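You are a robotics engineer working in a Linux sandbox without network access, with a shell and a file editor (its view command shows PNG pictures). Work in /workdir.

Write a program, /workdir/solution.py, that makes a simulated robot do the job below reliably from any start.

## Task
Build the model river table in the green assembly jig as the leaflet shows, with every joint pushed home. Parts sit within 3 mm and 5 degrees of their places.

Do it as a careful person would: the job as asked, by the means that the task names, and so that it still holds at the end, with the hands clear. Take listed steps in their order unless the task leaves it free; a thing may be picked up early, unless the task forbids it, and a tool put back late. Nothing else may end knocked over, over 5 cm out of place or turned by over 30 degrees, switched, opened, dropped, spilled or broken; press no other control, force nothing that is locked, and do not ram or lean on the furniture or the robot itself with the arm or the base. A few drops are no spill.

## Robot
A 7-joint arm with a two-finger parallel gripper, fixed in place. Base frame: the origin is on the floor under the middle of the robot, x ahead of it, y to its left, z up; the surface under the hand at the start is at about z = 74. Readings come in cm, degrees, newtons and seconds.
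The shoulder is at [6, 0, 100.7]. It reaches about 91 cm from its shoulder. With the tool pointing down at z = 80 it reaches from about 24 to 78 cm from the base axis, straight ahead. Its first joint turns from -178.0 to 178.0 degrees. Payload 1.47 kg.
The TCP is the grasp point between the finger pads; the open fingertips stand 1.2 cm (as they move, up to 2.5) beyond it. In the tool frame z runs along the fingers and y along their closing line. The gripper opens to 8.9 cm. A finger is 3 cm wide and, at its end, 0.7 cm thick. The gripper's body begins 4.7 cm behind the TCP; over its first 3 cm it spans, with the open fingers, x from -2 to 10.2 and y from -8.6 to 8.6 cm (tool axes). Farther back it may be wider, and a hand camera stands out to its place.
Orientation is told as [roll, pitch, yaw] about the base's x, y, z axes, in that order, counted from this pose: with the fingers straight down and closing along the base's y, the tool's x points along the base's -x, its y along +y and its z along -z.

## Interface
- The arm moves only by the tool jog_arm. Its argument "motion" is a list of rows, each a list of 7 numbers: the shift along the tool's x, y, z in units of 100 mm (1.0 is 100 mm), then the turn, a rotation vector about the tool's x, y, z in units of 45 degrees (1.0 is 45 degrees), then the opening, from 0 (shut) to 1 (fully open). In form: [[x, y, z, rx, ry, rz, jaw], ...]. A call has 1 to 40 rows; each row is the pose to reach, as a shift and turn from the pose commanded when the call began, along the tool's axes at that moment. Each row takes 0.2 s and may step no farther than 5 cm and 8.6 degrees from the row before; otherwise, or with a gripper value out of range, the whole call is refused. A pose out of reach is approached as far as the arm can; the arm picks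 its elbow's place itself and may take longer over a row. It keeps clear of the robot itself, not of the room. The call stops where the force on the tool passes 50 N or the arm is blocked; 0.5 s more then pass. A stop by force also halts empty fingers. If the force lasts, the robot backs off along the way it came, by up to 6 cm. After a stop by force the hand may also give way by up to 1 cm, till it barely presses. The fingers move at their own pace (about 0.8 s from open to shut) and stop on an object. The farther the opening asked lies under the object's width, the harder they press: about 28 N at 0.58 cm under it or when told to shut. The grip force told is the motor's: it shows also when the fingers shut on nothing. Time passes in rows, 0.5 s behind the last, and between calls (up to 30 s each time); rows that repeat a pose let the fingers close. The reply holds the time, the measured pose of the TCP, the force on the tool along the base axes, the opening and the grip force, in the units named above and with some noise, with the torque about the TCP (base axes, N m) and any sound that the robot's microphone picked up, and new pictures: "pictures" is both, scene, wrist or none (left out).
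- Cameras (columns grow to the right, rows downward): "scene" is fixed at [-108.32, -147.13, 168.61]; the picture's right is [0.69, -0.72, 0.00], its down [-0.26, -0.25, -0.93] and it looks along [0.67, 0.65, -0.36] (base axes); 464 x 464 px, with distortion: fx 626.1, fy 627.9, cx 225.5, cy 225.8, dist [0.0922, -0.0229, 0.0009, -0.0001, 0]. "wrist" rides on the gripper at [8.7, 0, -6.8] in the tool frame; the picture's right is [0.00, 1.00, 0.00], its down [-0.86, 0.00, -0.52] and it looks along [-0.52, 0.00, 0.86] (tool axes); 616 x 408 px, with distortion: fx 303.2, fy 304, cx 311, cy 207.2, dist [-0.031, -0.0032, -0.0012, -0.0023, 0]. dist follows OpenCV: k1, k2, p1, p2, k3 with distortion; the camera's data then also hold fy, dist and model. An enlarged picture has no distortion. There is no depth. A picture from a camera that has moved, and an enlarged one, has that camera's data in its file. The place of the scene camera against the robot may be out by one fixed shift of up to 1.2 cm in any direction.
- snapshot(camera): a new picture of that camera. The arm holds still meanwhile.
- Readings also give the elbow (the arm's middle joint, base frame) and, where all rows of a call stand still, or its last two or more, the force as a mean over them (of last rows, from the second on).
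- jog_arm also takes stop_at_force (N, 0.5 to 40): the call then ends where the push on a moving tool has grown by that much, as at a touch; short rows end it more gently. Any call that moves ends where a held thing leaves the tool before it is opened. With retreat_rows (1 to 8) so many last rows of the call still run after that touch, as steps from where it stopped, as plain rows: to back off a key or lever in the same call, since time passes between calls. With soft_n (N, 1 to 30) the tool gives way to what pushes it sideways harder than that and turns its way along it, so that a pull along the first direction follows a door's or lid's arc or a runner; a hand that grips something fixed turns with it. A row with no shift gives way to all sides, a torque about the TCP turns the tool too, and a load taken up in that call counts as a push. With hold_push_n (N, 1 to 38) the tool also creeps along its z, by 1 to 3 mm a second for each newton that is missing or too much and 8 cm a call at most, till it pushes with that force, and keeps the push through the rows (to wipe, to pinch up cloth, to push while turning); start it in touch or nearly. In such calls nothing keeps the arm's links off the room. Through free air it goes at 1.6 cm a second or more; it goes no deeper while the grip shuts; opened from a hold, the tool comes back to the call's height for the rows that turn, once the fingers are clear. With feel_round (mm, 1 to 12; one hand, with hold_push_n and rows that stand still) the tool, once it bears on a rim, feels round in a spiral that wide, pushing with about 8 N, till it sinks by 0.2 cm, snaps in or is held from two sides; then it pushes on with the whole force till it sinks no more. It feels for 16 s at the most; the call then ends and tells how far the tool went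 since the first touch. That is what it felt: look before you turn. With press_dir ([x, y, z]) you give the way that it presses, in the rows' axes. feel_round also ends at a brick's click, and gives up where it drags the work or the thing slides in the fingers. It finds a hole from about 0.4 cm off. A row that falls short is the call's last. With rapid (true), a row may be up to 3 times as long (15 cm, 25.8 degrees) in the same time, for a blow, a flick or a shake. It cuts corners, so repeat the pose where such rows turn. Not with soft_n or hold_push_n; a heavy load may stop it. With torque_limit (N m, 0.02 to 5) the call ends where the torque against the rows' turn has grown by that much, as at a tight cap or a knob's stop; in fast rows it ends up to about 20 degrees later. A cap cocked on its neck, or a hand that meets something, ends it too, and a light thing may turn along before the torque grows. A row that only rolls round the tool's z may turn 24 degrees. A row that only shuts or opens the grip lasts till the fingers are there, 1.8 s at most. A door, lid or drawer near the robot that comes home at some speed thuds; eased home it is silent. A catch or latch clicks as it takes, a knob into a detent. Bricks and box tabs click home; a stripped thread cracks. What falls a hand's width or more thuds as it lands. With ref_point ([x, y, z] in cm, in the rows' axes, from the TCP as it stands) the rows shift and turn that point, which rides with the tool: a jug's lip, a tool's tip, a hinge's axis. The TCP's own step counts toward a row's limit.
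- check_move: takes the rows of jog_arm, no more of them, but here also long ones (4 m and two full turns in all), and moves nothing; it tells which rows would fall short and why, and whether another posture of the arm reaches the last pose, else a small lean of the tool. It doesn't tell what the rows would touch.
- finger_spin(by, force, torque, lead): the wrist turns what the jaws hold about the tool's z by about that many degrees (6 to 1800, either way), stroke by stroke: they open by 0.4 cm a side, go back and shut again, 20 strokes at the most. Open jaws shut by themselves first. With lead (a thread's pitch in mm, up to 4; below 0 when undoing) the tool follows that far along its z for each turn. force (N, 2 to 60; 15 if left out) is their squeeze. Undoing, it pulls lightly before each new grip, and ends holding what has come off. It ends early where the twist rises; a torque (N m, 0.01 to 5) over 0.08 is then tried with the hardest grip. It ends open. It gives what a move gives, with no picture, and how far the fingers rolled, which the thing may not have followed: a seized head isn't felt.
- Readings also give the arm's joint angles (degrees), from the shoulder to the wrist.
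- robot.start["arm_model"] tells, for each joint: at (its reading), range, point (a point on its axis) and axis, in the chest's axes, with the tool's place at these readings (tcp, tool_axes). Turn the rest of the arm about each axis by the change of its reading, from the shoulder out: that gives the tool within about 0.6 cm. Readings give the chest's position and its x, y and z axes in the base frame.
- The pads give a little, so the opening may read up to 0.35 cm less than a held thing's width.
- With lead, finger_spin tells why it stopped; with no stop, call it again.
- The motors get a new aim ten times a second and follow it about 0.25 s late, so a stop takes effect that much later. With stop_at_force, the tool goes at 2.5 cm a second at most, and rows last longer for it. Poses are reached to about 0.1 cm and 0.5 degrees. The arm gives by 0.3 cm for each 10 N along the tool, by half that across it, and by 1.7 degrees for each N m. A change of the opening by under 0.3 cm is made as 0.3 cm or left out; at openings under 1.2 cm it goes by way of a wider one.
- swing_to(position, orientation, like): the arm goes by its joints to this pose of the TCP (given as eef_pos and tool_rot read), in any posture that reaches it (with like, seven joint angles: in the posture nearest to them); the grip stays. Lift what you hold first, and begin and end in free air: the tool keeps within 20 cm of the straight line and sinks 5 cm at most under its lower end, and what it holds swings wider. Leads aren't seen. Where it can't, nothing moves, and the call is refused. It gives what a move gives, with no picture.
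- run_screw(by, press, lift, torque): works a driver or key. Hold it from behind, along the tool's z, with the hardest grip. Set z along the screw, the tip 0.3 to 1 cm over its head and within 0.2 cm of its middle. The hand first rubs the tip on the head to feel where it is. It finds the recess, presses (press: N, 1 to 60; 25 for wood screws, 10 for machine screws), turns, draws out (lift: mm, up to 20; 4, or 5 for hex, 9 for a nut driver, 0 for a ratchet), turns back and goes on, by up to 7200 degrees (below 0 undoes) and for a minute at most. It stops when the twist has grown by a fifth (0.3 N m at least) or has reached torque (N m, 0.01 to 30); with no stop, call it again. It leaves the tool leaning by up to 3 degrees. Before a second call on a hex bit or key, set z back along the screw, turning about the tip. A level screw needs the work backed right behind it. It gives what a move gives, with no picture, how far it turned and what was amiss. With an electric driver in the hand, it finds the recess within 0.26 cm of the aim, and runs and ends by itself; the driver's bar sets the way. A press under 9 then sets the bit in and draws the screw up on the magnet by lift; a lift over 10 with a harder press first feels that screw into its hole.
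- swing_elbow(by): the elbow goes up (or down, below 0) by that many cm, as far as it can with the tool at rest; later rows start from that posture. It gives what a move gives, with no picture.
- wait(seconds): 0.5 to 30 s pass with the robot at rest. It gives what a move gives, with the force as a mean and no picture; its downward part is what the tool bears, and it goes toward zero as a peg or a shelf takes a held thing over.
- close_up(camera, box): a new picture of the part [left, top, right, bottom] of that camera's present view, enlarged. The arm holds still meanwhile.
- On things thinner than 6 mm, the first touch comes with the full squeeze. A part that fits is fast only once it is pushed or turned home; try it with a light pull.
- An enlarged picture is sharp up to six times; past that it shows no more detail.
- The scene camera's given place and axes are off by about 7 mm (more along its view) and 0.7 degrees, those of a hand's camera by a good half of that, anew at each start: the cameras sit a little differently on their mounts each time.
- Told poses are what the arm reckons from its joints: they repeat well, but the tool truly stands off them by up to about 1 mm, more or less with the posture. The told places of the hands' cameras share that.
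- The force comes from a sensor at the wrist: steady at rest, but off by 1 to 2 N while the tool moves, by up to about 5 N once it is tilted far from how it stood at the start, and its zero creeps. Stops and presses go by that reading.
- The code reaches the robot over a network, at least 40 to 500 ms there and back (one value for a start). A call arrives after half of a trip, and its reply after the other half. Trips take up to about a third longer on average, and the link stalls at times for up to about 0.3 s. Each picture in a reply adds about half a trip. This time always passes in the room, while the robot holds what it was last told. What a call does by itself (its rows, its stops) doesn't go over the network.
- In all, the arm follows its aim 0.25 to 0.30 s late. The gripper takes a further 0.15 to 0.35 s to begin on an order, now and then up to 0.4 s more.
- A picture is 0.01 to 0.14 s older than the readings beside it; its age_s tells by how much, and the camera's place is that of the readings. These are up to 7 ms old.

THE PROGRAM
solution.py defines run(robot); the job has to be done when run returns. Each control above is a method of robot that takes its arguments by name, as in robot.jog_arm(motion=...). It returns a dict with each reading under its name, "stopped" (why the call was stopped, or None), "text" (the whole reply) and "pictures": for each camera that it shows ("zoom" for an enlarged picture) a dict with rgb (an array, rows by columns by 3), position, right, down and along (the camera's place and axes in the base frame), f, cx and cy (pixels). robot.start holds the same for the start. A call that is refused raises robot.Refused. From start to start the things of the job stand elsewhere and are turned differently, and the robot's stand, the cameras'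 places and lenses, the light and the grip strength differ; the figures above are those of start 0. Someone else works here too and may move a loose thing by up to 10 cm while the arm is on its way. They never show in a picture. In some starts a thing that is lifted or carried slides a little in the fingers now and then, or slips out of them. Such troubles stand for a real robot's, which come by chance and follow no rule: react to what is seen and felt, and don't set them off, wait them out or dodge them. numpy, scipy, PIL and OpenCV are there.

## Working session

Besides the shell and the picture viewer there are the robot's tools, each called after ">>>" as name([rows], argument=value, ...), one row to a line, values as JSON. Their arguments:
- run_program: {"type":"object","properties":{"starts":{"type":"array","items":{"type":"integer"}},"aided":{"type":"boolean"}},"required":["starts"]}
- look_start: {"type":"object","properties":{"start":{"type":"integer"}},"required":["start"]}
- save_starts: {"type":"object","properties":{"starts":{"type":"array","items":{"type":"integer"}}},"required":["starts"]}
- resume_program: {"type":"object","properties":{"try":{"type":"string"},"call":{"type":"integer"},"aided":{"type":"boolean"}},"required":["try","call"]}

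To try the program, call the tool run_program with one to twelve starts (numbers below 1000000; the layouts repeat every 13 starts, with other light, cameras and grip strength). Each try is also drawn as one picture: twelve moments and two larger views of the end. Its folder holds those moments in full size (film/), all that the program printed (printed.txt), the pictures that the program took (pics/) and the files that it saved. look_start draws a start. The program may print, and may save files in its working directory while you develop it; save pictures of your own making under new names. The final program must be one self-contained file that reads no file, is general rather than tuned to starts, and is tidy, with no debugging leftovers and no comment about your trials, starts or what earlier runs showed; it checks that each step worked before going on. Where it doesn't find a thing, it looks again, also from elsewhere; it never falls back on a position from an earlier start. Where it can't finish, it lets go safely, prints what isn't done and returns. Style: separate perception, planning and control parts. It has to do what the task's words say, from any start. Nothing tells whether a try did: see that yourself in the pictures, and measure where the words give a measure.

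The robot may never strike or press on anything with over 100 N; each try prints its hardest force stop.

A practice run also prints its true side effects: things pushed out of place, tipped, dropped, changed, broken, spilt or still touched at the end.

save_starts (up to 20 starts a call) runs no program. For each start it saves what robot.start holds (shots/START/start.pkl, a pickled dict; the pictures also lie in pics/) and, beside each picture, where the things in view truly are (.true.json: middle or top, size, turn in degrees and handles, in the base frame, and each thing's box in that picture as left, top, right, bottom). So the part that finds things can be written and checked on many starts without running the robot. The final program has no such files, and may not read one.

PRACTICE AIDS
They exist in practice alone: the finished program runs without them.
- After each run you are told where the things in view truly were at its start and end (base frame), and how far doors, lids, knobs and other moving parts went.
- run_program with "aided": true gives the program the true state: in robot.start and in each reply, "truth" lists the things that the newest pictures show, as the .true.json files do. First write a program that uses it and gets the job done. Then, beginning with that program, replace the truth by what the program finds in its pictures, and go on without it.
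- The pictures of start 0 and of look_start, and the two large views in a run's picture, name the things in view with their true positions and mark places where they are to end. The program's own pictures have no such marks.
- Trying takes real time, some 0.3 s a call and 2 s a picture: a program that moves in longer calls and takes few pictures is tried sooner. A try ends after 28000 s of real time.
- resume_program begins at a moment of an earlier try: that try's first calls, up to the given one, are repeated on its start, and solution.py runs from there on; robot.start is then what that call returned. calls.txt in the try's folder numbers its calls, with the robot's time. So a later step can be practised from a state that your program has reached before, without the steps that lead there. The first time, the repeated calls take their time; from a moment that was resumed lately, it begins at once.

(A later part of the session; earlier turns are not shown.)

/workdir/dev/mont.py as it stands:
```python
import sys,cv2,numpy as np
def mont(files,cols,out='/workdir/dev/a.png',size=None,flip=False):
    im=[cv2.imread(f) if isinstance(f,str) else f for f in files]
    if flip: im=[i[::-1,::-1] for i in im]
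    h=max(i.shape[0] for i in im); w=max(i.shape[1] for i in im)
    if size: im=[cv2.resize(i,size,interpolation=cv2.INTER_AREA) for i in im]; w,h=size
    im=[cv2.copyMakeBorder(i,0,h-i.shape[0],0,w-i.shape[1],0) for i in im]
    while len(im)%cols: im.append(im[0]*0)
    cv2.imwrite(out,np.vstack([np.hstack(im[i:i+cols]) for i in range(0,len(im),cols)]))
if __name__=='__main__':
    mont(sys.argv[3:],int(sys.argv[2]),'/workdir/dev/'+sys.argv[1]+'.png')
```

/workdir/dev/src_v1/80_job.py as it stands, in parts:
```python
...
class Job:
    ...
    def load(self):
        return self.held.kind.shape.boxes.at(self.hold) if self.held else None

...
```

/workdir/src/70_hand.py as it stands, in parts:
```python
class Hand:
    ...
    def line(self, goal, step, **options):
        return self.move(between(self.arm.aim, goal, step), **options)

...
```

```bash
cd /workdir && cat > dev/t22.py <<'EOF'
import pickle, numpy as np, cv2
np.set_printoptions(precision=3,suppress=True,linewidth=200)
from scipy.spatial.transform import Rotation as R
o=pickle.load(open('/workdir/runs/023_start11/lat.pkl','rb'))
ims=[]
for b in (0,1):
    d=o[b*68:(b+1)*68]; c=d[50][0][:3,3]
    im=np.full((600,600,3),255,np.uint8)
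    P=lambda p:(int(300+(p[0]-c[0])*1000),int(300-(p[1]-c[1])*1000))
    for t,m,j in d[:53]:
        cv2.line(im,P(t[:3,3]),P(m[:3,3]),(180,180,180),1); cv2.circle(im,P(t[:3,3]),2,(255,0,0),-1); cv2.circle(im,P(m[:3,3]),4,(0,0,255),1)
    ims.append(im)
    for k in list(range(10))+list(range(40,68)):
        t,m,j=d[k]; print(k,t[:3,3],m[:3,3],m[:3,3]-t[:3,3],R.from_matrix(m[:3,:3]@t[:3,:3].T).as_rotvec(degrees=True),j)
cv2.imwrite('/workdir/dev/a.png',np.hstack(ims))
EOF
python3 dev/t22.py
```

```text
0 [ 50.035  -9.84  100.04 ] [ 50.    -9.83 100.08] [-0.035  0.01   0.04 ] [0.222 0.026 0.   ] [-15.8, -4.6, 3.0, 116.5, 0.5, 68.2, 96.8]
1 [ 49.888  -9.841 100.04 ] [ 49.86  -9.86 100.07] [-0.028 -0.019  0.03 ] [0.222 0.026 0.   ] [-15.9, -4.9, 3.0, 116.8, 0.5, 68.2, 96.7]
2 [ 49.955 -10.051 100.04 ] [ 49.99 -10.06 100.09] [ 0.035 -0.009  0.05 ] [0.222 0.026 0.   ] [-16.0, -4.6, 2.9, 116.4, 0.5, 68.2, 96.5]
3 [ 50.161 -10.056 100.04 ] [ 50.14 -10.07 100.08] [-0.021 -0.014  0.04 ] [0.222 0.026 0.   ] [-15.9, -4.4, 2.9, 116.2, 0.5, 68.3, 96.6]
4 [ 50.05  -10.209 100.04 ] [ 50.06 -10.28 100.07] [ 0.01  -0.071  0.03 ] [0.222 0.026 0.   ] [-16.1, -4.4, 2.7, 116.2, 0.5, 68.3, 96.3]
5 [ 50.131 -10.005 100.04 ] [ 50.13 -10.05 100.08] [-0.001 -0.045  0.04 ] [0.222 0.026 0.   ] [-15.9, -4.3, 2.9, 116.2, 0.5, 68.3, 96.6]
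6 [ 49.962  -9.905 100.04 ] [ 49.97  -9.89 100.08] [0.008 0.015 0.04 ] [0.222 0.026 0.   ] [-15.9, -4.7, 3.0, 116.5, 0.5, 68.2, 96.7]
7 [ 49.951 -10.039 100.04 ] [ 49.98 -10.06 100.07] [ 0.029 -0.021  0.03 ] [0.222 0.026 0.   ] [-15.9, -4.6, 2.9, 116.4, 0.5, 68.2, 96.6]
8 [ 49.884 -10.059 100.04 ] [ 49.86 -10.06 100.09] [-0.024 -0.001  0.05 ] [0.222 0.026 0.   ] [-16.0, -4.9, 2.8, 116.7, 0.5, 68.2, 96.5]
9 [ 49.911 -10.115 100.04 ] [ 49.94 -10.12 100.07] [ 0.029 -0.005  0.03 ] [0.222 0.026 0.   ] [-16.0, -4.7, 2.8, 116.5, 0.5, 68.2, 96.4]
40 [ 50.035  -9.84  100.04 ] [ 49.99  -9.8  100.06] [-0.045  0.04   0.02 ] [0.222 0.026 0.   ] [-15.7, -4.7, 2.9, 116.6, 0.5, 68.2, 96.9]
41 [ 49.888  -9.841 100.04 ] [ 49.85  -9.81 100.04] [-0.038  0.031  0.   ] [0.222 0.026 0.   ] [-15.7, -4.9, 2.9, 116.8, 0.5, 68.2, 96.8]
42 [ 49.955 -10.051 100.04 ] [ 49.94 -10.02 100.05] [-0.015  0.031  0.01 ] [0.222 0.026 0.   ] [-15.8, -4.7, 2.7, 116.6, 0.5, 68.2, 96.6]
43 [ 50.161 -10.056 100.04 ] [ 50.13 -10.03 100.07] [-0.031  0.026  0.03 ] [0.222 0.026 0.   ] [-15.8, -4.3, 2.8, 116.2, 0.5, 68.2, 96.7]
44 [ 50.05  -10.209 100.04 ] [ 50.07 -10.26 100.06] [ 0.02  -0.051  0.02 ] [0.222 0.026 0.   ] [-15.9, -4.4, 2.6, 116.2, 0.5, 68.2, 96.4]
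45 [ 50.131 -10.005 100.04 ] [ 50.12 -10.   100.03] [-0.011  0.005 -0.01 ] [0.222 0.026 0.   ] [-15.7, -4.4, 2.8, 116.2, 0.5, 68.2, 96.7]
46 [ 49.962  -9.905 100.04 ] [ 49.98  -9.88 100.06] [0.018 0.025 0.02 ] [0.222 0.026 0.   ] [-15.7, -4.7, 2.8, 116.6, 0.5, 68.2, 96.8]
47 [ 49.951 -10.039 100.04 ] [ 49.99 -10.02 100.07] [0.039 0.019 0.03 ] [0.222 0.026 0.   ] [-15.8, -4.6, 2.7, 116.5, 0.5, 68.2, 96.6]
48 [ 49.884 -10.059 100.04 ] [ 49.83 -10.05 100.05] [-0.054  0.009  0.01 ] [0.222 0.026 0.   ] [-15.8, -4.9, 2.7, 116.8, 0.5, 68.2, 96.5]
49 [ 49.911 -10.115 100.04 ] [ 49.92 -10.1  100.04] [0.009 0.015 0.   ] [0.222 0.026 0.   ] [-15.8, -4.7, 2.7, 116.6, 0.5, 68.2, 96.5]
50 [ 50.03 -10.02 100.04] [ 50.03  -9.96 100.06] [0.   0.06 0.02] [0.222 0.026 0.   ] [-15.7, -4.5, 2.8, 116.4, 0.5, 68.2, 96.7]
51 [ 50.03 -10.02 100.04] [ 50.03  -9.97 100.06] [0.   0.05 0.02] [0.222 0.026 0.   ] [-15.7, -4.5, 2.8, 116.4, 0.5, 68.2, 96.7]
52 [ 50.03 -10.02 100.04] [ 50.03  -9.97 100.06] [0.   0.05 0.02] [0.222 0.026 0.   ] [-15.7, -4.5, 2.8, 116.4, 0.5, 68.2, 96.7]
53 [ 50.03 -10.02 100.04] [ 50.03  -9.97 100.06] [0.   0.05 0.02] [0.222 0.026 0.   ] [-15.7, -4.5, 2.8, 116.4, 0.5, 68.2, 96.7]
54 [ 50.03 -10.02  99.89] [50.04 -9.98 99.87] [ 0.01  0.04 -0.02] [0.222 0.026 0.   ] [-15.7, -4.5, 2.8, 116.7, 0.5, 67.9, 96.7]
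55 [ 50.03 -10.02  99.74] [50.02 -9.97 99.74] [-0.01  0.05 -0.  ] [0.222 0.026 0.   ] [-15.7, -4.4, 2.8, 116.8, 0.5, 67.7, 96.7]
56 [ 50.03 -10.02  99.59] [50.03 -9.96 99.56] [ 0.    0.06 -0.03] [0.222 0.026 0.   ] [-15.7, -4.4, 2.8, 117.1, 0.5, 67.4, 96.7]
57 [ 50.03 -10.02  99.44] [50.03 -9.99 99.47] [0.   0.03 0.03] [0.222 0.026 0.   ] [-15.7, -4.4, 2.8, 117.2, 0.5, 67.2, 96.7]
58 [ 50.03 -10.02  99.29] [50.06 -9.96 99.26] [ 0.03  0.06 -0.03] [0.222 0.026 0.   ] [-15.7, -4.2, 2.8, 117.4, 0.5, 66.9, 96.7]
59 [ 50.03 -10.02  99.14] [50.05 -9.97 99.15] [0.02 0.05 0.01] [0.222 0.026 0.   ] [-15.7, -4.2, 2.8, 117.6, 0.5, 66.7, 96.7]
60 [ 50.03 -10.02  98.99] [50.04 -9.98 98.94] [ 0.01  0.04 -0.05] [0.222 0.026 0.   ] [-15.7, -4.1, 2.8, 117.8, 0.5, 66.4, 96.7]
61 [ 50.03 -10.02  98.84] [50.03 -9.97 98.83] [ 0.    0.05 -0.01] [0.222 0.026 0.   ] [-15.7, -4.1, 2.8, 117.9, 0.5, 66.2, 96.7]
62 [ 50.03 -10.02  98.69] [50.03 -9.96 98.64] [ 0.    0.06 -0.05] [0.222 0.026 0.   ] [-15.7, -4.0, 2.8, 118.2, 0.5, 65.9, 96.7]
63 [ 50.03 -10.02  98.54] [50.04 -9.98 98.55] [0.01 0.04 0.01] [0.222 0.026 0.   ] [-15.7, -4.0, 2.8, 118.3, 0.5, 65.8, 96.7]
64 [ 50.03 -10.02  98.39] [50.06 -9.95 98.34] [ 0.03  0.07 -0.05] [0.222 0.026 0.   ] [-15.7, -3.9, 2.8, 118.6, 0.5, 65.5, 96.7]
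65 [ 50.03 -10.02  98.24] [50.03 -9.97 98.22] [ 0.    0.05 -0.02] [0.222 0.026 0.   ] [-15.7, -3.9, 2.8, 118.7, 0.4, 65.3, 96.7]
66 [ 50.03 -10.02  98.09] [50.02 -9.97 98.06] [-0.01  0.05 -0.03] [0.222 0.026 0.   ] [-15.7, -3.8, 2.8, 118.9, 0.4, 65.0, 96.7]
67 [ 50.03 -10.02  97.94] [50.06 -9.96 97.94] [ 0.03  0.06 -0.  ] [0.222 0.026 0.   ] [-15.7, -3.8, 2.8, 119.1, 0.4, 64.8, 96.7]
0 [ 45.064 -20.102 105.   ] [ 45.04 -20.11 105.03] [-0.024 -0.008  0.03 ] [-0.081 -0.116 -0.1  ] [-24.3, -8.0, -2.7, 112.0, -0.4, 75.8, 143.2]
1 [ 45.107 -20.115 105.   ] [ 45.04 -20.11 105.03] [-0.067  0.005  0.03 ] [-0.081 -0.116 -0.1  ] [-24.3, -8.0, -2.7, 112.0, -0.4, 75.8, 143.2]
2 [ 45.133 -20.175 105.   ] [ 45.14 -20.16 105.04] [0.007 0.015 0.04 ] [-0.081 -0.116 -0.1  ] [-24.3, -7.8, -2.7, 111.8, -0.4, 75.8, 143.1]
3 [ 45.13  -20.134 105.   ] [ 45.14 -20.16 105.04] [ 0.01  -0.026  0.04 ] [-0.081 -0.116 -0.1  ] [-24.3, -7.8, -2.7, 111.8, -0.4, 75.8, 143.1]
4 [ 44.95  -20.073 105.   ] [ 44.95 -20.02 105.01] [-0.     0.053  0.01 ] [-0.081 -0.116 -0.   ] [-24.3, -8.2, -2.7, 112.2, -0.4, 75.8, 143.2]
5 [ 45.077 -20.129 105.   ] [ 45.03 -20.13 105.04] [-0.047 -0.001  0.04 ] [-0.081 -0.116 -0.   ] [-24.3, -8.0, -2.7, 112.0, -0.4, 75.8, 143.2]
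6 [ 44.959 -20.198 105.   ] [ 44.96 -20.2  105.02] [ 0.001 -0.002  0.02 ] [-0.081 -0.116 -0.1  ] [-24.4, -8.1, -2.8, 112.0, -0.4, 75.8, 143.0]
7 [ 44.905 -20.032 105.   ] [ 44.94 -20.01 105.03] [0.035 0.022 0.03 ] [-0.081 -0.116 -0.   ] [-24.3, -8.2, -2.7, 112.2, -0.4, 75.8, 143.2]
8 [ 44.842 -19.947 105.   ] [ 44.86 -19.97 105.02] [ 0.018 -0.023  0.02 ] [-0.081 -0.116 -0.   ] [-24.3, -8.4, -2.7, 112.4, -0.5, 75.8, 143.2]
9 [ 44.952 -19.91  105.   ] [ 44.93 -19.88 105.01] [-0.022  0.03   0.01 ] [-0.081 -0.116 -0.   ] [-24.2, -8.4, -2.6, 112.4, -0.4, 75.8, 143.3]
40 [ 45.064 -20.102 105.   ] [ 45.07 -20.07 105.01] [0.006 0.032 0.01 ] [-0.081 -0.116 -0.1  ] [-24.3, -8.0, -2.7, 112.0, -0.4, 75.8, 143.2]
41 [ 45.107 -20.115 105.   ] [ 45.14 -20.14 105.  ] [ 0.033 -0.025  0.   ] [-0.081 -0.116 -0.1  ] [-24.3, -7.8, -2.7, 111.8, -0.4, 75.8, 143.2]
42 [ 45.133 -20.175 105.   ] [ 45.14 -20.14 105.  ] [0.007 0.035 0.   ] [-0.081 -0.116 -0.1  ] [-24.3, -7.8, -2.7, 111.8, -0.4, 75.8, 143.2]
43 [ 45.13  -20.134 105.   ] [ 45.14 -20.14 105.  ] [ 0.01  -0.006  0.   ] [-0.081 -0.116 -0.1  ] [-24.3, -7.8, -2.7, 111.8, -0.4, 75.8, 143.2]
44 [ 44.95  -20.073 105.   ] [ 44.92 -20.08 105.  ] [-0.03  -0.007  0.   ] [-0.081 -0.116 -0.1  ] [-24.3, -8.2, -2.7, 112.2, -0.5, 75.8, 143.1]
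45 [ 45.077 -20.129 105.   ] [ 44.99 -20.15 105.02] [-0.087 -0.021  0.02 ] [-0.081 -0.116 -0.1  ] [-24.3, -8.0, -2.8, 112.0, -0.4, 75.8, 143.1]
46 [ 44.959 -20.198 105.   ] [ 44.93 -20.22 105.02] [-0.029 -0.022  0.02 ] [-0.081 -0.116 -0.1  ] [-24.4, -8.1, -2.8, 112.1, -0.5, 75.8, 143.0]
47 [ 44.905 -20.032 105.   ] [ 44.93 -20.08 105.02] [ 0.025 -0.048  0.02 ] [-0.081 -0.116 -0.   ] [-24.3, -8.2, -2.8, 112.2, -0.5, 75.8, 143.1]
48 [ 44.842 -19.947 105.   ] [ 44.82 -20.01 105.03] [-0.022 -0.063  0.03 ] [-0.081 -0.116 -0.1  ] [-24.3, -8.4, -2.7, 112.4, -0.5, 75.8, 143.2]
49 [ 44.952 -19.91  105.   ] [ 44.9  -19.94 105.01] [-0.052 -0.03   0.01 ] [-0.081 -0.116 -0.   ] [-24.2, -8.4, -2.7, 112.4, -0.5, 75.8, 143.3]
50 [ 45. -20. 105.] [ 45.   -20.02 105.02] [ 0.   -0.02  0.02] [-0.081 -0.116 -0.1  ] [-24.2, -8.2, -2.7, 112.2, -0.4, 75.8, 143.3]
51 [ 45. -20. 105.] [ 44.99 -20.02 105.02] [-0.01 -0.02  0.02] [-0.081 -0.116 -0.1  ] [-24.2, -8.2, -2.7, 112.2, -0.4, 75.8, 143.3]
52 [ 45. -20. 105.] [ 45.   -20.02 105.01] [ 0.   -0.02  0.01] [-0.081 -0.116 -0.   ] [-24.2, -8.2, -2.7, 112.2, -0.4, 75.8, 143.3]
53 [ 45. -20. 105.] [ 44.99 -20.02 105.01] [-0.01 -0.02  0.01] [-0.081 -0.116 -0.1  ] [-24.2, -8.2, -2.7, 112.2, -0.4, 75.8, 143.3]
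54 [ 45.   -20.   104.85] [ 44.98 -20.02 104.78] [-0.02 -0.02 -0.07] [-0.081 -0.116 -0.1  ] [-24.2, -8.2, -2.7, 112.5, -0.4, 75.5, 143.3]
55 [ 45.  -20.  104.7] [ 44.96 -20.   104.71] [-0.04  0.    0.01] [-0.081 -0.116 -0.1  ] [-24.2, -8.2, -2.7, 112.7, -0.4, 75.3, 143.3]
56 [ 45.   -20.   104.55] [ 44.99 -20.01 104.62] [-0.01 -0.01  0.07] [-0.081 -0.116 -0.   ] [-24.2, -8.2, -2.7, 112.8, -0.4, 75.1, 143.3]
57 [ 45.  -20.  104.4] [ 44.98 -20.03 104.38] [-0.02 -0.03 -0.02] [-0.081 -0.116 -0.1  ] [-24.2, -8.1, -2.7, 113.1, -0.4, 74.8, 143.2]
58 [ 45.   -20.   104.25] [ 44.98 -20.01 104.3 ] [-0.02 -0.01  0.05] [-0.081 -0.116 -0.1  ] [-24.2, -8.1, -2.7, 113.3, -0.4, 74.6, 143.2]
59 [ 45.  -20.  104.1] [ 45.   -20.03 104.08] [ 0.   -0.03 -0.02] [-0.081 -0.116 -0.1  ] [-24.2, -8.1, -2.7, 113.6, -0.4, 74.3, 143.2]
60 [ 45.   -20.   103.95] [ 44.96 -20.01 103.96] [-0.04 -0.01  0.01] [-0.081 -0.116 -0.   ] [-24.2, -8.1, -2.7, 113.8, -0.4, 74.1, 143.2]
61 [ 45.  -20.  103.8] [ 44.96 -20.01 103.78] [-0.04 -0.01 -0.02] [-0.081 -0.116 -0.1  ] [-24.2, -8.1, -2.7, 114.1, -0.4, 73.8, 143.2]
62 [ 45.   -20.   103.65] [ 44.97 -20.02 103.69] [-0.03 -0.02  0.04] [-0.081 -0.116 -0.1  ] [-24.2, -8.1, -2.7, 114.2, -0.4, 73.7, 143.2]
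63 [ 45.  -20.  103.5] [ 44.96 -20.01 103.49] [-0.04 -0.01 -0.01] [-0.081 -0.116 -0.   ] [-24.2, -8.0, -2.7, 114.5, -0.4, 73.3, 143.2]
64 [ 45.   -20.   103.35] [ 44.97 -20.04 103.38] [-0.03 -0.04  0.03] [-0.081 -0.116 -0.1  ] [-24.2, -8.0, -2.7, 114.7, -0.5, 73.2, 143.2]
65 [ 45.  -20.  103.2] [ 44.98 -20.01 103.19] [-0.02 -0.01 -0.01] [-0.081 -0.116 -0.   ] [-24.2, -8.0, -2.7, 115.0, -0.5, 72.8, 143.2]
66 [ 45.   -20.   103.05] [ 44.98 -20.01 103.08] [-0.02 -0.01  0.03] [-0.081 -0.116 -0.   ] [-24.2, -8.0, -2.7, 115.1, -0.5, 72.7, 143.2]
67 [ 45.  -20.  102.9] [ 44.97 -20.03 102.9 ] [-0.03 -0.03  0.  ] [-0.081 -0.116 -0.1  ] [-24.2, -8.0, -2.7, 115.4, -0.5, 72.3, 143.2]
```

View /workdir/dev/a.png

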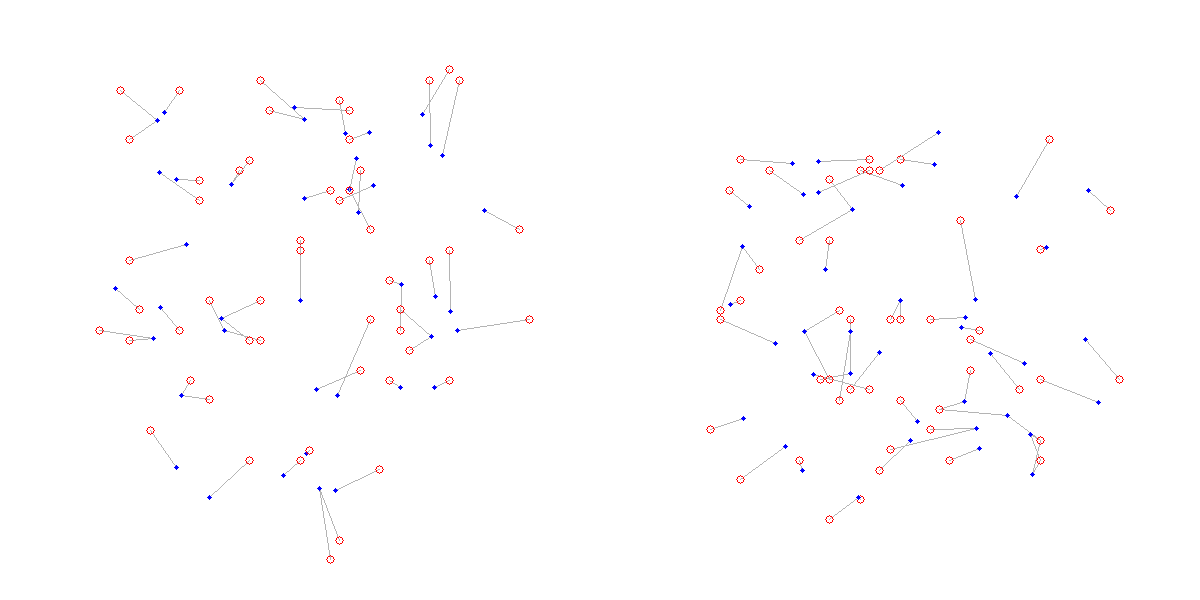

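```bash
cd /workdir && cat > dev/t22.py <<'EOF'
import pickle, numpy as np, cv2
np.set_printoptions(precision=3,suppress=True,linewidth=200)
o=pickle.load(open('/workdir/runs/023_start11/lat.pkl','rb'))
for b in (0,1):
    d=o[b*68:(b+1)*68]; c=d[50][0]
    M=np.array([m[:3,3]-c[:3,3] for t,m,j in d[:51]]); T=np.array([t[:3,3]-c[:3,3] for t,m,j in d[:51]])
    for ang in (0,(70.2,10)[b]):
        a=np.radians(ang); Rm=np.array([[np.cos(a),-np.sin(a)],[np.sin(a),np.cos(a)]])
        m=M[:,:2]@Rm; t=T[:,:2]@Rm
        print(b,ang,'abs',np.abs(np.exp(2j*np.pi*m/0.1).mean(0)),'diff',np.abs(np.exp(2j*np.pi*np.diff(m,axis=0)/0.1).mean(0)), 'res sd',(m-t).std(0),'res vs round',(m-np.round(t,1)).std(0),(m-np.round(t,1)).mean(0))
        print('  delta-from-measured model', (np.diff(m,axis=0)-np.round(t[1:]-m[:-1],1)).std(0))
EOF
python3 dev/t22.py
```

```text
0 0 abs [0.175 0.086] diff [0.131 0.123] res sd [0.029 0.032] res vs round [0.045 0.037] [0.006 0.006]
  delta-from-measured model [0.039 0.044]
0 70.2 abs [0.152 0.165] diff [0.167 0.206] res sd [0.031 0.029] res vs round [0.041 0.04 ] [ 0.015 -0.009]
  delta-from-measured model [0.045 0.041]
1 0 abs [0.309 0.069] diff [0.121 0.019] res sd [0.034 0.03 ] res vs round [0.049 0.048] [-0.012 -0.008]
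  delta-from-measured model [0.043 0.037]
1 10 abs [0.2  0.21] diff [0.085 0.154] res sd [0.034 0.03 ] res vs round [0.053 0.044] [-0.016 -0.002]
  delta-from-measured model [0.04  0.038]
```

```bash
cd /workdir && grep -h -i -B6 -A3 "inspect wedge" runs/019_start5/printed.txt runs/020_start5/printed.txt | cut -c1-170 | head -120; head -50 runs/021_start5/printed.txt | cut -c1-170
```

```text
==== step 6 wedge t 614.2
[k1] sight wedge [0.17 0.05 0.   0.05 0.11 0.63] 0.97 0.86
at grip wedge 1.6 2.3 True [ 0.01 -0.   -0.03  0.11  0.06  0.02] 0.6 0.39 [-0.02  0.02  0.02  0.9  -0.13 -0.71]
shut 0.72 0.7 27.4 [0.3, 0.2, -0.2]
[k2] hold [-0.02 -0.03 -0.01  0.06 -0.02 -0.05] 0.86 0.58
[k3] hold [-0.04  0.    0.03 -0.03 -0.52 -0.15] 0.97 0.94
hover (0, 0) [-0.05  0.01 -0.    0.18  0.07  0.12]
stopped: stopped in row 11: the force on the tool changed by as much as was asked; the commanded pose now lies on the row's line, as far along as the tool got 3.08 0.23 [
down 3.07 [-0.11 -0.05  3.08  0.18  0.07  0.12] [0.3, -0.2, 0.5]
[k4] hold [ 0.01 -0.    0.   -0.    0.02 -0.05] 0.94 0.92
[k5] hold [-0.01  0.   -0.   -0.01 -0.01 -0.05] 0.95 0.94
hover (0, 0) [-0.02  0.    0.    0.18  0.08  0.23]
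down 0.04 [ 0.03 -0.02  0.04  0.18 -0.02  0.23] [-0.1, 0.5, 0.3]
[k6] inspect wedge [-0.1   0.1  -0.43  0.47 -0.91 -1.95] 0.72 0.37 22.4 0.04
WEDGE [10.67  0.1   4.37] 0.69 [(81.8, 3), (77.4, 0)]
[c505]
==== step 7 wedge t 692.3
[k7] sight wedge [ 0.15  0.    0.   -0.02  0.15  0.51] 0.98 0.93
at grip wedge 3.0 2.3 True [ 0.04  0.05 -0.06  0.07 -0.17  0.11] 0.89 0.69 [-0.   -0.   -0.04  0.25  0.02  0.39]
shut 0.72 0.7 27.6 [0.2, 0.0, -0.1]
[k8] hold [-0.02  0.   -0.01  0.02 -0.02 -0.14] 0.9 0.59
[k9] hold [-0.04  0.01  0.04 -0.   -0.53 -0.17] 0.97 0.93
hover (0, 0) [-0.   -0.02  0.03  0.17 -0.14  0.18]
stopped: stopped in row 11: the force on the tool changed by as much as was asked; the commanded pose now lies on the row's line, as far along as the tool got 3.05 0.29 [
down 3.04 [-0.09  0.09  3.06  0.17 -0.14  0.18] [-0.5, -0.8, 0.4]
[k10] hold [ 0.01  0.   -0.    0.02  0.01 -0.1 ] 0.94 0.87
[k11] hold [-0.01  0.   -0.    0.   -0.01 -0.06] 0.97 0.95
hover (0, 0) [-0.05  0.01 -0.    0.08 -0.04 -0.18]
down -0.03 [ 0.01  0.07 -0.03  0.18 -0.14 -0.15] [0.3, -0.7, -0.1]
[k12] inspect wedge [ 0.04  0.08 -0.26  0.66 -0.61 -0.08] 0.59 0.41 22.4 0.04
WEDGE [10.64  0.08  4.41] 0.57 [(81.9, 3), (82.0, 4)]
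WEDGE [-10.73   0.08   4.5 ] 0.82 [(81.9, 3), (82.0, 4)]
[c573]
==== step 8 bearer t 797.1
[k13] sight bearer [-0.18 -0.04 -0.02 -0.   -0.    0.13] 0.8 0.71
at grip bearer 0.0 4.2 True [-0.   -0.03 -0.04 -0.09 -0.09  0.24] 0.63 0.54 [ 0.    0.01 -0.01  0.07 -0.15 -0.08]
shut 2.6 2.6 28.1 [0.4, 0.1, -0.4]
[k14] hold [ 0.01 -0.03 -0.01  0.04  0.    0.14] 0.77 0.67
[k15] hold [ 0.01  0.   -0.   -0.06 -0.02 -0.  ] 0.69 0.51
hover (0, 0) [-0.01 -0.01  0.03 -0.05  0.04 -0.26]
stopped: stopped in row 19: the force on the tool changed by as much as was asked; the commanded pose now lies on the row's line, as far along as the tool got 0.21 0.27 [
down 0.01 [-0.05 -0.01  0.21 -0.05  0.04 -0.26] [-0.3, 0.2, 0.0]
[k16] inspect bearer [-0.09  0.11  0.01  0.02  0.84  0.12] 0.88 0.8 376.4 0.01
WEDGE [10.67  0.1   4.38] 0.84 [(81.9, 3), (82.0, 2)]
WEDGE [-10.7    0.06   4.5 ] 0.76 [(81.9, 3), (82.0, 2)]
[c638]
==== step 9 bearer t 885.3
[k17] sight bearer [-0.18  0.06  0.01 -0.   -0.01 -0.02] 0.82 0.79
at grip bearer 0.0 4.2 True [-0.02 -0.05 -0.02  0.12  0.01 -0.02] 0.64 0.51 [ 0.01 -0.   -0.    0.04 -0.14  0.01]
shut 2.6 2.6 28.3 [0.3, 0.0, -0.3]
```

```bash
cd /workdir && ls -t dev/*.png pics 2>/dev/null | head -30; ls runs/018_start11 runs/018_start11/pics | head -40; cat dev/x_leaf.py; cat dev/x_dev.py | grep -n wedge_watch; cat dev/lib.py
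```

```text
dev/a.png
dev/c.png
dev/b.png
dev/m_wrist.png
dev/m_scene.png

pics:
runs/018_start11:
calls.txt
film
film.png
pics
printed.txt
solution.py
w1.png
w2.png
w3.png
z1_0.png
z1_1.png
z1_2.png
z1_3.png
z2_0.png
z2_1.png
z2_2.png
z2_3.png
z3_0.png
z3_1.png
z3_2.png
z3_3.png

runs/018_start11/pics:
000_scene.json
000_scene.png
000_wrist.json
000_wrist.png
004_wrist.json
004_wrist.png
006_wrist.json
006_wrist.png
009_wrist.json
009_wrist.png
011_wrist.json
011_wrist.png
014_wrist.json
014_wrist.png
016_wrist.json
016_wrist.png
def run(robot):
    job=Job(robot); sc=job.scout; w=job.world
    sc.survey()
    leaf=[t for t in w.things if t.kind is LEAFLET][0]
    board=leaf.pose@turn(x=-26.8)
    h=heading(leaf.pose[:3,1]); n=0
    for x,z in ((-5,13.3),(5,13.3),(15,13.3),(-15,4.5),(-2.5,4.5)):
        p=carry(board,(x,0,z))
        for dist,pitch in ((15,-32),(18,-32),(18,-20),(22,-20),(26,-15)):
            if sc.visit(view_pose(p,dist,h,pitch)):
                wide=sc.eye.look(); n+=1; print(n,dist,pitch)
                cv2.imwrite(f'w{n}.png',wide.rgb[::-1,::-1,::-1])
                for j,(dx,dz,f) in enumerate(((0,0,1.6),(0,0,2.6),(2,-0.7,5),(-1.8,1,5))):
                    s=sc.eye.enlarge(wide,wide.project(carry(board,(x+dx,0,z+dz)))[0],f*dist/15)
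                    cv2.imwrite(f'z{n}_{j}.png',s.rgb[::-1,::-1,::-1])
                break
import glob,sys,pickle,time
sys.path.insert(0,'/workdir/dev')
exec(''.join(open(f).read() for f in sorted(glob.glob('/workdir/src/[0-9]*.py'))+['/workdir/dev/x_state.py']))
from mont import mont
np.set_printoptions(precision=3,suppress=True,linewidth=160)
X11=pose_of([0.189,0.375,-0.101,0.3,-0.11,-0.222])
def pk(f): return list(pickle.load(open(f,'rb'))['pictures'].values())[0]
def LS(n,ids,run='007_start11'): return [Shot(pk(f'/workdir/runs/{run}/{n}_{i}.pkl'),X11,8.88) for i in ids]
def draw(shot,items,occ=(),sc=1):
    im=np.ascontiguousarray(cv2.resize(shot.rgb[...,::-1],None,fx=sc,fy=sc,interpolation=cv2.INTER_CUBIC))
    for shape,pose in items:
        v=visible_edges(shape,pose,shot,occ)
        for p in shot.project(carry(pose,shape.points[v]))[0]:
            cv2.circle(im,tuple(int(round(x)) for x in ((p+.5)*sc-.5)*16),12,(255,255,0),-1,cv2.LINE_AA,4)
    return im
def edge_report(shape,pose,shots,occ=(),sym=True):
    rows={}
    for shot in shots:
        v=visible_edges(shape,pose,shot,occ)
        if v.sum()<8: continue
        m=match_edges(shape,pose,np.eye(4),shot,v,0.08)
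        tan={tuple(p):t for p,t in zip(shape.points,shape.tangents)}
        for p,o,s,sl in zip(m.points,m.offsets,m.strengths,m.slopes):
            t=tan[tuple(p)]; ax=np.argmax(np.abs(t))
            if abs(t[ax])<0.999: key=('slant',)
            else: key=('xyz'[ax],)+tuple(np.round(np.abs(np.delete(p,ax)),2))
            k=np.argmin(np.abs(o)+10*(s<0.2))
            sg=np.sign(p+1e-9)
            if s[k]>0.2 and abs(o[k])<0.12: rows.setdefault(key,[]).append((*(sl[:3]*sg),o[k]))
    for k,r in sorted(rows.items(),key=str):
        r=np.array(r)
        if len(r)>6:
            d=np.linalg.solve(r[:,:3].T@r[:,:3]+0.03*len(r)*np.eye(3),r[:,:3].T@r[:,3])
            print('   ',k[0],np.array(k[1:]),len(r),d, ' <<<' if np.abs(d).max()>0.015 else '')
def survey_shots(s,run='010',X=np.eye(4)):
    d=pickle.load(open(f'/workdir/runs/{run}_start{s}/survey.pkl','rb'))
    out=[]
    for r in d['views']:
        out.append(Shot(r['pictures']['wrist'],X,r['finger_gap']))
    th={}
    for r in [d['start']]+d['views']:
        for t in r['truth']: th[(t['name'],tuple(t['centre']))]=t
    return out,list(th.values())
KINDS = {k.name: k for k in (FOOT, RAIL, LEG, STRETCHER, WEDGE, BEARER, WALNUT, RIVER, JIG, HOLDER, LEAFLET)}
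def load_world(s):
    w=World(); w.things=[Thing(KINDS[n],p) for n,p in pickle.load(open(f'/workdir/dev/world{s}.pkl','rb'))]
    for t in w.things:
        z={JIG:74.9,LEG:74.8,WEDGE:74.8}.get(t.kind,74)
        t.pose=shift(*t.pose[:2,3],z)@turn(z=heading(t.pose[:3,0]))
    w.jig=w.things[0]; w.jig.seat=w.jig.pose
    k=Kinematics(pickle.load(open(f'/workdir/shots/{s}/start.pkl','rb')))
    return w,Planner(k,w)
def load_keep(f):
    d=pickle.load(open(f,'rb')); shots=[]
    for p in d['shots']:
        s=Shot.__new__(Shot); s.__dict__.update(p); s.fingers=Boxes(**p['fingers']); s._blurred={}; shots.append(s)
    d['shots']=shots; d['kind']=KINDS[d['kind']]; d['others']=[Thing(KINDS[n],p,seat=q) for n,p,q in d['others']]
    return d

NAMES={'table foot':FOOT,'table leg':LEG,'tusk wedge':WEDGE,'top bearer':BEARER,'walnut top half':WALNUT,'foot rail':RAIL,'slotted stretcher':STRETCHER,'resin river':RIVER,'slotted block':HOLDER}
def true_world(s):
    w,pl=load_world(s); tr=survey_shots(s)[1]; ds=[]
    for t in w.things:
        c=[np.array(x['centre'][:2])-t.middle[:2] for x in tr if NAMES.get(x['name']) is t.kind]
        if c:
            d=min(c,key=np.linalg.norm); t.pose=shift(*d)@t.pose; ds.append(d)
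    for t in w.things:
        if t.kind in(JIG,LEAFLET): t.pose=shift(*np.mean(ds,0))@t.pose
    w.jig.seat=w.jig.pose; w.set_bounds()
    return w,pl
def plan_pic(w,extra=(),sc=7):
    im=np.full((int(150*sc*0.75),int(160*sc*0.8),3),255,np.uint8)
    def px(p): return np.round(np.c_[(64-p[:,1])*sc,(105-p[:,0])*sc]).astype(np.int32)
    for r in (30,60,72): cv2.circle(im,tuple(map(int,px(np.array([[6.,0]]))[0])),r*sc,(200,200,200))
    for boxes,col in [(t.boxes,(0,0,0) if t.seat is None else (0,140,0)) for t in w.things]+[(w.clutter,(255,0,255))]+[(e,(0,0,255)) for e in extra]:
        for c in boxes.corners().reshape(-1,8,3): cv2.polylines(im,[cv2.convexHull(px(c))],True,col)
    for t in w.things: cv2.putText(im,t.kind.name[:3],tuple(map(int,px(t.middle[None])[0])),0,.45,(255,0,0))
    return im
```

View /workdir/runs/018_start11/z1_2.png

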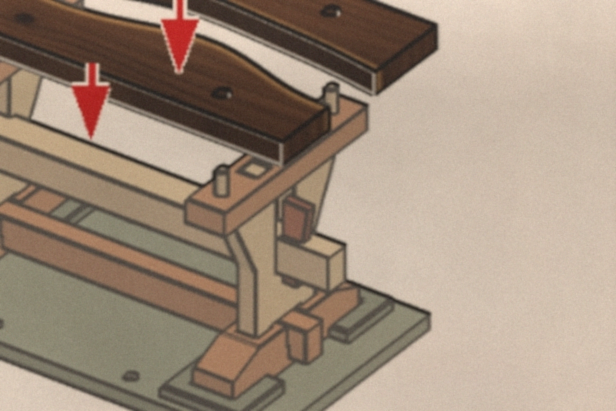

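```bash
cd /workdir && cat runs/020_start5/printed.txt | cut -c1-170 | head -60;  cat runs/019_start5/printed.txt | cut -c1-170 | head -60; tail -25 runs/020_start5/solution.py; grep -n "def wedge_watch" -A22 runs/021_start5/solution.py
```

```text
[k1] sight wedge [0.17 0.02 0.   0.06 0.13 0.56] 0.96 0.85
at grip wedge 1.6 2.3 True [ 0.03  0.03 -0.07  0.12 -0.15 -0.05] 0.65 0.51 [-0.03  0.05  0.02  0.98 -0.08 -0.76]
shut 0.72 0.7 27.4 [0.2, -0.1, -0.4]
[k2] hold [-0.02  0.   -0.01 -0.01 -0.01 -0.09] 0.87 0.59
[k3] hold [-0.04 -0.    0.03 -0.01 -0.47 -0.16] 0.97 0.95
stopped: stopped in row 10: the force on the tool changed by as much as was asked; the commanded pose now lies on the row's line, as far along as the tool got 1.22 0.34 [
stopped: stopped in row 4: the force on the tool changed by as much as was asked; the commanded pose now lies on the row's line, as far along as the tool got 2.22 0.29 [0
stopped: stopped in row 4: the force on the tool changed by as much as was asked; the commanded pose now lies on the row's line, as far along as the tool got 2.47 0.29 [0
h 0.75 [11.15  0.18 10.4 ] [-0.1, 0.5, 0.5]
stopped: stopped in row 4: the force on the tool changed by as much as was asked; the commanded pose now lies on the row's line, as far along as the tool got 2.58 0.34 [-
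h 0.65 [11.17  0.17 10.4 ] [0.0, 0.4, 1.0]
stopped: stopped in row 4: the force on the tool changed by as much as was asked; the commanded pose now lies on the row's line, as far along as the tool got 2.68 0.29 [0
h 0.55 [11.13  0.09 10.4 ] [0.0, 0.5, 0.1]
h 0.45 [10.85  0.08  7.7 ] [0.6, 0.8, 0.4]
t 7.5 [10.71 -0.03  6.94] 0.69 [([55.4, 30.7, 81.8], 3), ([79.4, 16.7, 77.4], 0)]
t 19.5 [10.71 -0.03  6.94] 0.7 [([55.4, 30.7, 81.8], 3), ([79.4, 16.7, 77.4], 0)]
t 51.4 [10.71 -0.03  6.94] 0.7 [([55.4, 30.7, 81.8], 3), ([79.4, 16.7, 77.4], 0)]
t 83.3 [10.71 -0.03  6.94] 0.69 [([55.4, 30.7, 81.8], 3), ([79.4, 16.7, 77.4], 0)]
[k4] sight wedge [0.13 0.01 0.   0.02 0.21 0.61] 0.97 0.83
at grip wedge 3.0 2.3 True [-0.02  0.03 -0.02  0.14 -0.33  0.19] 0.89 0.68 [ 0.    0.   -0.02  0.25  0.12  0.29]
shut 0.72 0.7 27.7 [0.0, 0.1, -0.2]
[k5] hold [-0.01  0.01 -0.   -0.05 -0.   -0.15] 0.86 0.59
[k6] hold [-0.   -0.    0.   -0.02 -0.   -0.11] 0.87 0.62
stopped: stopped in row 11: the force on the tool changed by as much as was asked; the commanded pose now lies on the row's line, as far along as the tool got 1.22 0.17 [
stopped: stopped in row 4: the force on the tool changed by as much as was asked; the commanded pose now lies on the row's line, as far along as the tool got 2.23 0.17 [-
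stopped: stopped in row 4: the force on the tool changed by as much as was asked; the commanded pose now lies on the row's line, as far along as the tool got 2.48 0.17 [0
h 0.75 [-11.11   0.14  10.42] [0.1, -0.4, -0.1]
stopped: stopped in row 4: the force on the tool changed by as much as was asked; the commanded pose now lies on the row's line, as far along as the tool got 2.58 0.17 [-
h 0.65 [-11.16   0.05  10.43] [-0.1, -0.5, 0.0]
h 0.55 [-10.85   0.04   7.78] [0.0, -0.6, -0.3]
h 0.45 [-10.83   0.05   7.66] [0.2, -0.4, 0.0]
h 0.35 [-10.82   0.05   7.59] [-0.1, -0.1, -0.2]
h 0.25 [-10.82   0.05   7.49] [-0.2, -0.2, -0.2]
h 0.15 [-10.81   0.04   7.39] [-0.4, -0.3, 0.1]
t 9.0 [-10.77  -0.     7.29] 0.61 [([55.4, 30.7, 81.8], 3), ([40.2, 45.8, 82.2], 4)]
t 20.9 [-10.77  -0.     7.28] 0.6 [([55.4, 30.7, 81.8], 3), ([40.2, 45.8, 82.2], 4)]
t 52.8 [-10.77  -0.     7.28] 0.59 [([55.4, 30.7, 81.8], 3), ([40.2, 45.8, 82.2], 4)]
t 84.7 [-10.77  -0.     7.28] 0.58 [([55.4, 30.7, 81.8], 3), ([40.2, 45.8, 82.2], 4)]
90 14 -50 [{'name': 'tusk wedge', 'centre': [55.4, 30.7, 81.8], 'size': [1.7, 0.7, 5.2], 'yaw': 135.0, 'tilt': 3, 'foot_top_z': [79.2, 84.5]}, {'name': 'tusk wedge', 'cen
60 18 -35 [{'name': 'tusk wedge', 'centre': [55.4, 30.7, 81.8], 'size': [1.7, 0.7, 5.2], 'yaw': 135.0, 'tilt': 3, 'foot_top_z': [79.2, 84.5]}, {'name': 'tusk wedge', 'cen
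120 20 -30 [{'name': 'tusk wedge', 'centre': [55.4, 30.7, 81.8], 'size': [1.7, 0.7, 5.2], 'yaw': 135.0, 'tilt': 3, 'foot_top_z': [79.2, 84.5]}, {'name': 'tusk wedge', 'ce
90 14 -50 [{'name': 'tusk wedge', 'centre': [55.4, 30.7, 81.8], 'size': [1.7, 0.7, 5.2], 'yaw': 135.0, 'tilt': 3, 'foot_top_z': [79.2, 84.5]}, {'name': 'tusk wedge', 'cen
60 20 -30 [{'name': 'tusk wedge', 'centre': [55.4, 30.7, 81.8], 'size': [1.7, 0.7, 5.2], 'yaw': 135.0, 'tilt': 3, 'foot_top_z': [79.2, 84.5]}, {'name': 'tusk wedge', 'cen
120 16 -42 [{'name': 'tusk wedge', 'centre': [55.4, 30.7, 81.8], 'size': [1.7, 0.7, 5.2], 'yaw': 135.0, 'tilt': 3, 'foot_top_z': [79.2, 84.5]}, {'name': 'tusk wedge', 'ce
    job = undump('/workdir/runs/016_start5/c0450.pkl', robot); job.hand.arm.reading = robot.start
    sc=job.scout; w=job.world; hand=job.hand; arm=hand.arm; pl=job.planner; out=[]
    J=invert(w.jig.pose)
    for stop in (0.45,0.15):
        step=w.open_steps()[0]
        thing=next(t for t in w.loose(WEDGE) if pl.choose_grip(t,step))
        sc.sight(thing,pl.choose_grip(thing,step)[0])
        grip,opening,seat=pl.choose_grip(thing,step)
        hand.take(thing,grip,opening)
        hand.travel(w.target(step,seat,step.entry+2)@invert(hand.hold)); hand.measure_hold()
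        aside=shift(*w.jig.pose[:3,0]*0.06*np.sign(step.seat[0,3]))
        hand.lower([aside@w.target(step,seat,step.entry+1)],5,0.5); hand.lower([aside@w.target(step,seat,2)],4); hand.lower([w.target(step,seat,1.0)],4)
        for h in np.arange(0.75,stop-0.01,-0.1):
            hand.lower([w.target(step,seat,h)],4); arm.rest(4)
            log('h',h,carry(J,thing.middle),arm.reading['contact_force'])
        thing.step,thing.seat=step,seat; hand.release(); t0=arm.reading['time_s']
        thing.pose=seat
        sgn=np.sign(step.seat[0,3])
        for dist,pitch,facing in ((15,-35,90+30*sgn),(17,-30,90+30*sgn),(20,-25,90+40*sgn)):
            if sc.visit(view_pose(thing.middle,dist,heading(w.jig.pose[:3,0])+facing,pitch)): break
        for dt in (0,10,30,30):
            if dt: robot.wait(seconds=dt)
            wide=sc.eye.look(); s=sc.eye.enlarge(wide,wide.project(thing.middle)[0],3)
            f=fit_pose(WEDGE.shape,thing.pose,[s],(.06,.06,.4,1,1,1),0.5,occluding(w.others(),thing))
            log('t',arm.reading['time_s']-t0,carry(J@f.pose,(0,0,2.6)),f.support,[(x['centre'],x['tilt']) for x in arm.reading['truth'] if 'wedge' in x['name']])
2031:def wedge_watch(job):
2032-    sc=job.scout; w=job.world; J=invert(w.jig.pose); arm=job.hand.arm
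2033-    for thing in w.fitted(WEDGE):
2034-        sgn=np.sign(thing.step.seat[0,3])
2035-        for dist,pitch,facing in ((16,-42,90+40*sgn),(18,-40,90+50*sgn),(20,-35,90+60*sgn),(22,-35,90+70*sgn)):
2036-            if sc.visit(view_pose(thing.middle,dist,heading(w.jig.pose[:3,0])+facing,pitch)): break
2037-        wide=sc.eye.look(); s=sc.eye.enlarge(wide,wide.project(thing.middle)[0],3)
2038-        f=fit_pose(WEDGE.shape,thing.pose,[s],(.06,.06,.4,1,1,1),0.5,occluding(w.others(),thing))
2039-        log('WEDGE',carry(invert(w.frame(thing.step))@f.pose,(0,0,2.6))-(0,0,2.6),f.support,[(x['centre'][2],x['tilt']) for x in arm.reading['truth'] if 'wedge' in x['name']])
2040-def run(robot):
2041-    robot=Counting(robot); _CALLS[0]=449
2042-    job = undump('/workdir/runs/016_start5/c0450.pkl', robot); job.hand.arm.reading = robot.start
2043-    job.reviewed={WALNUT,None}
2044-    while job.advance():
2045-        wedge_watch(job); checkpoint(job)
```

```bash
cd /workdir && cat > dev/t22.py <<'EOF'
import pickle, numpy as np, cv2
np.set_printoptions(precision=3,suppress=True,linewidth=200)
o=pickle.load(open('/workdir/runs/023_start11/lat.pkl','rb'))
for b in (0,1):
    d=o[b*68:(b+1)*68]; c=d[50][0]
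    M=np.array([m[:3,3]-c[:3,3] for t,m,j in d[:51]])[:,:2]
    for lag in (1,2,4):
        D=M[lag:]-M[:-lag]; res=[]
        for ang in np.arange(0,180,1.):
            u=np.array([np.cos(np.radians(ang)),np.sin(np.radians(ang))])
            for st in np.arange(0.06,0.16,0.002):
                res.append((np.cos(2*np.pi*(D@u)/st).mean(),ang,st))
        res.sort(reverse=True); out=[]
        for r in res:
            if all(abs(r[1]-q[1])>12 for q in out): out.append(r)
            if len(out)==3: break
        print(b,lag,np.array(out).ravel())
EOF
python3 dev/t22.py; python3 -c "
import pickle
for s in (0,5,11):
    d=pickle.load(open(f'/workdir/shots/{s}/start.pkl','rb')); print(d['chest axes'],d['chest position'],d['eef_pos'],d['tool_rot'])"
```

```text
0 1 [  0.636 137.      0.11    0.436  51.      0.108   0.365  91.      0.068]
0 2 [  0.554 138.      0.112   0.508  51.      0.106   0.446  93.      0.076]
0 4 [  0.403 139.      0.112   0.335  51.      0.108   0.318  26.      0.07 ]
1 1 [  0.697  50.      0.108   0.648 139.      0.11    0.512  94.      0.076]
1 2 [  0.664 139.      0.106   0.583  50.      0.108   0.452  95.      0.076]
1 4 [  0.53   49.      0.106   0.493 140.      0.108   0.334 105.      0.108]
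[[1.0, 0.0004, 0.0], [-0.0004, 1.0, 0.0], [0.0, 0.0, 1.0]] [0.01, -0.02, 100.7] [44.72, -29.16, 99.4] [0.0, 0.0, 0.0]
[[1.0, 0.0, 0.0], [0.0, 1.0, 0.0], [0.0, 0.0, 1.0]] [0.0, 0.0, 100.7] [24.31, 40.14, 103.65] [0.0, 0.0, 0.0]
[[1.0, 0.0004, 0.0], [-0.0004, 1.0, 0.0], [0.0, 0.0, 1.0]] [0.03, 0.02, 100.69] [44.17, -13.82, 102.53] [0.0, 0.0, 0.2]
```

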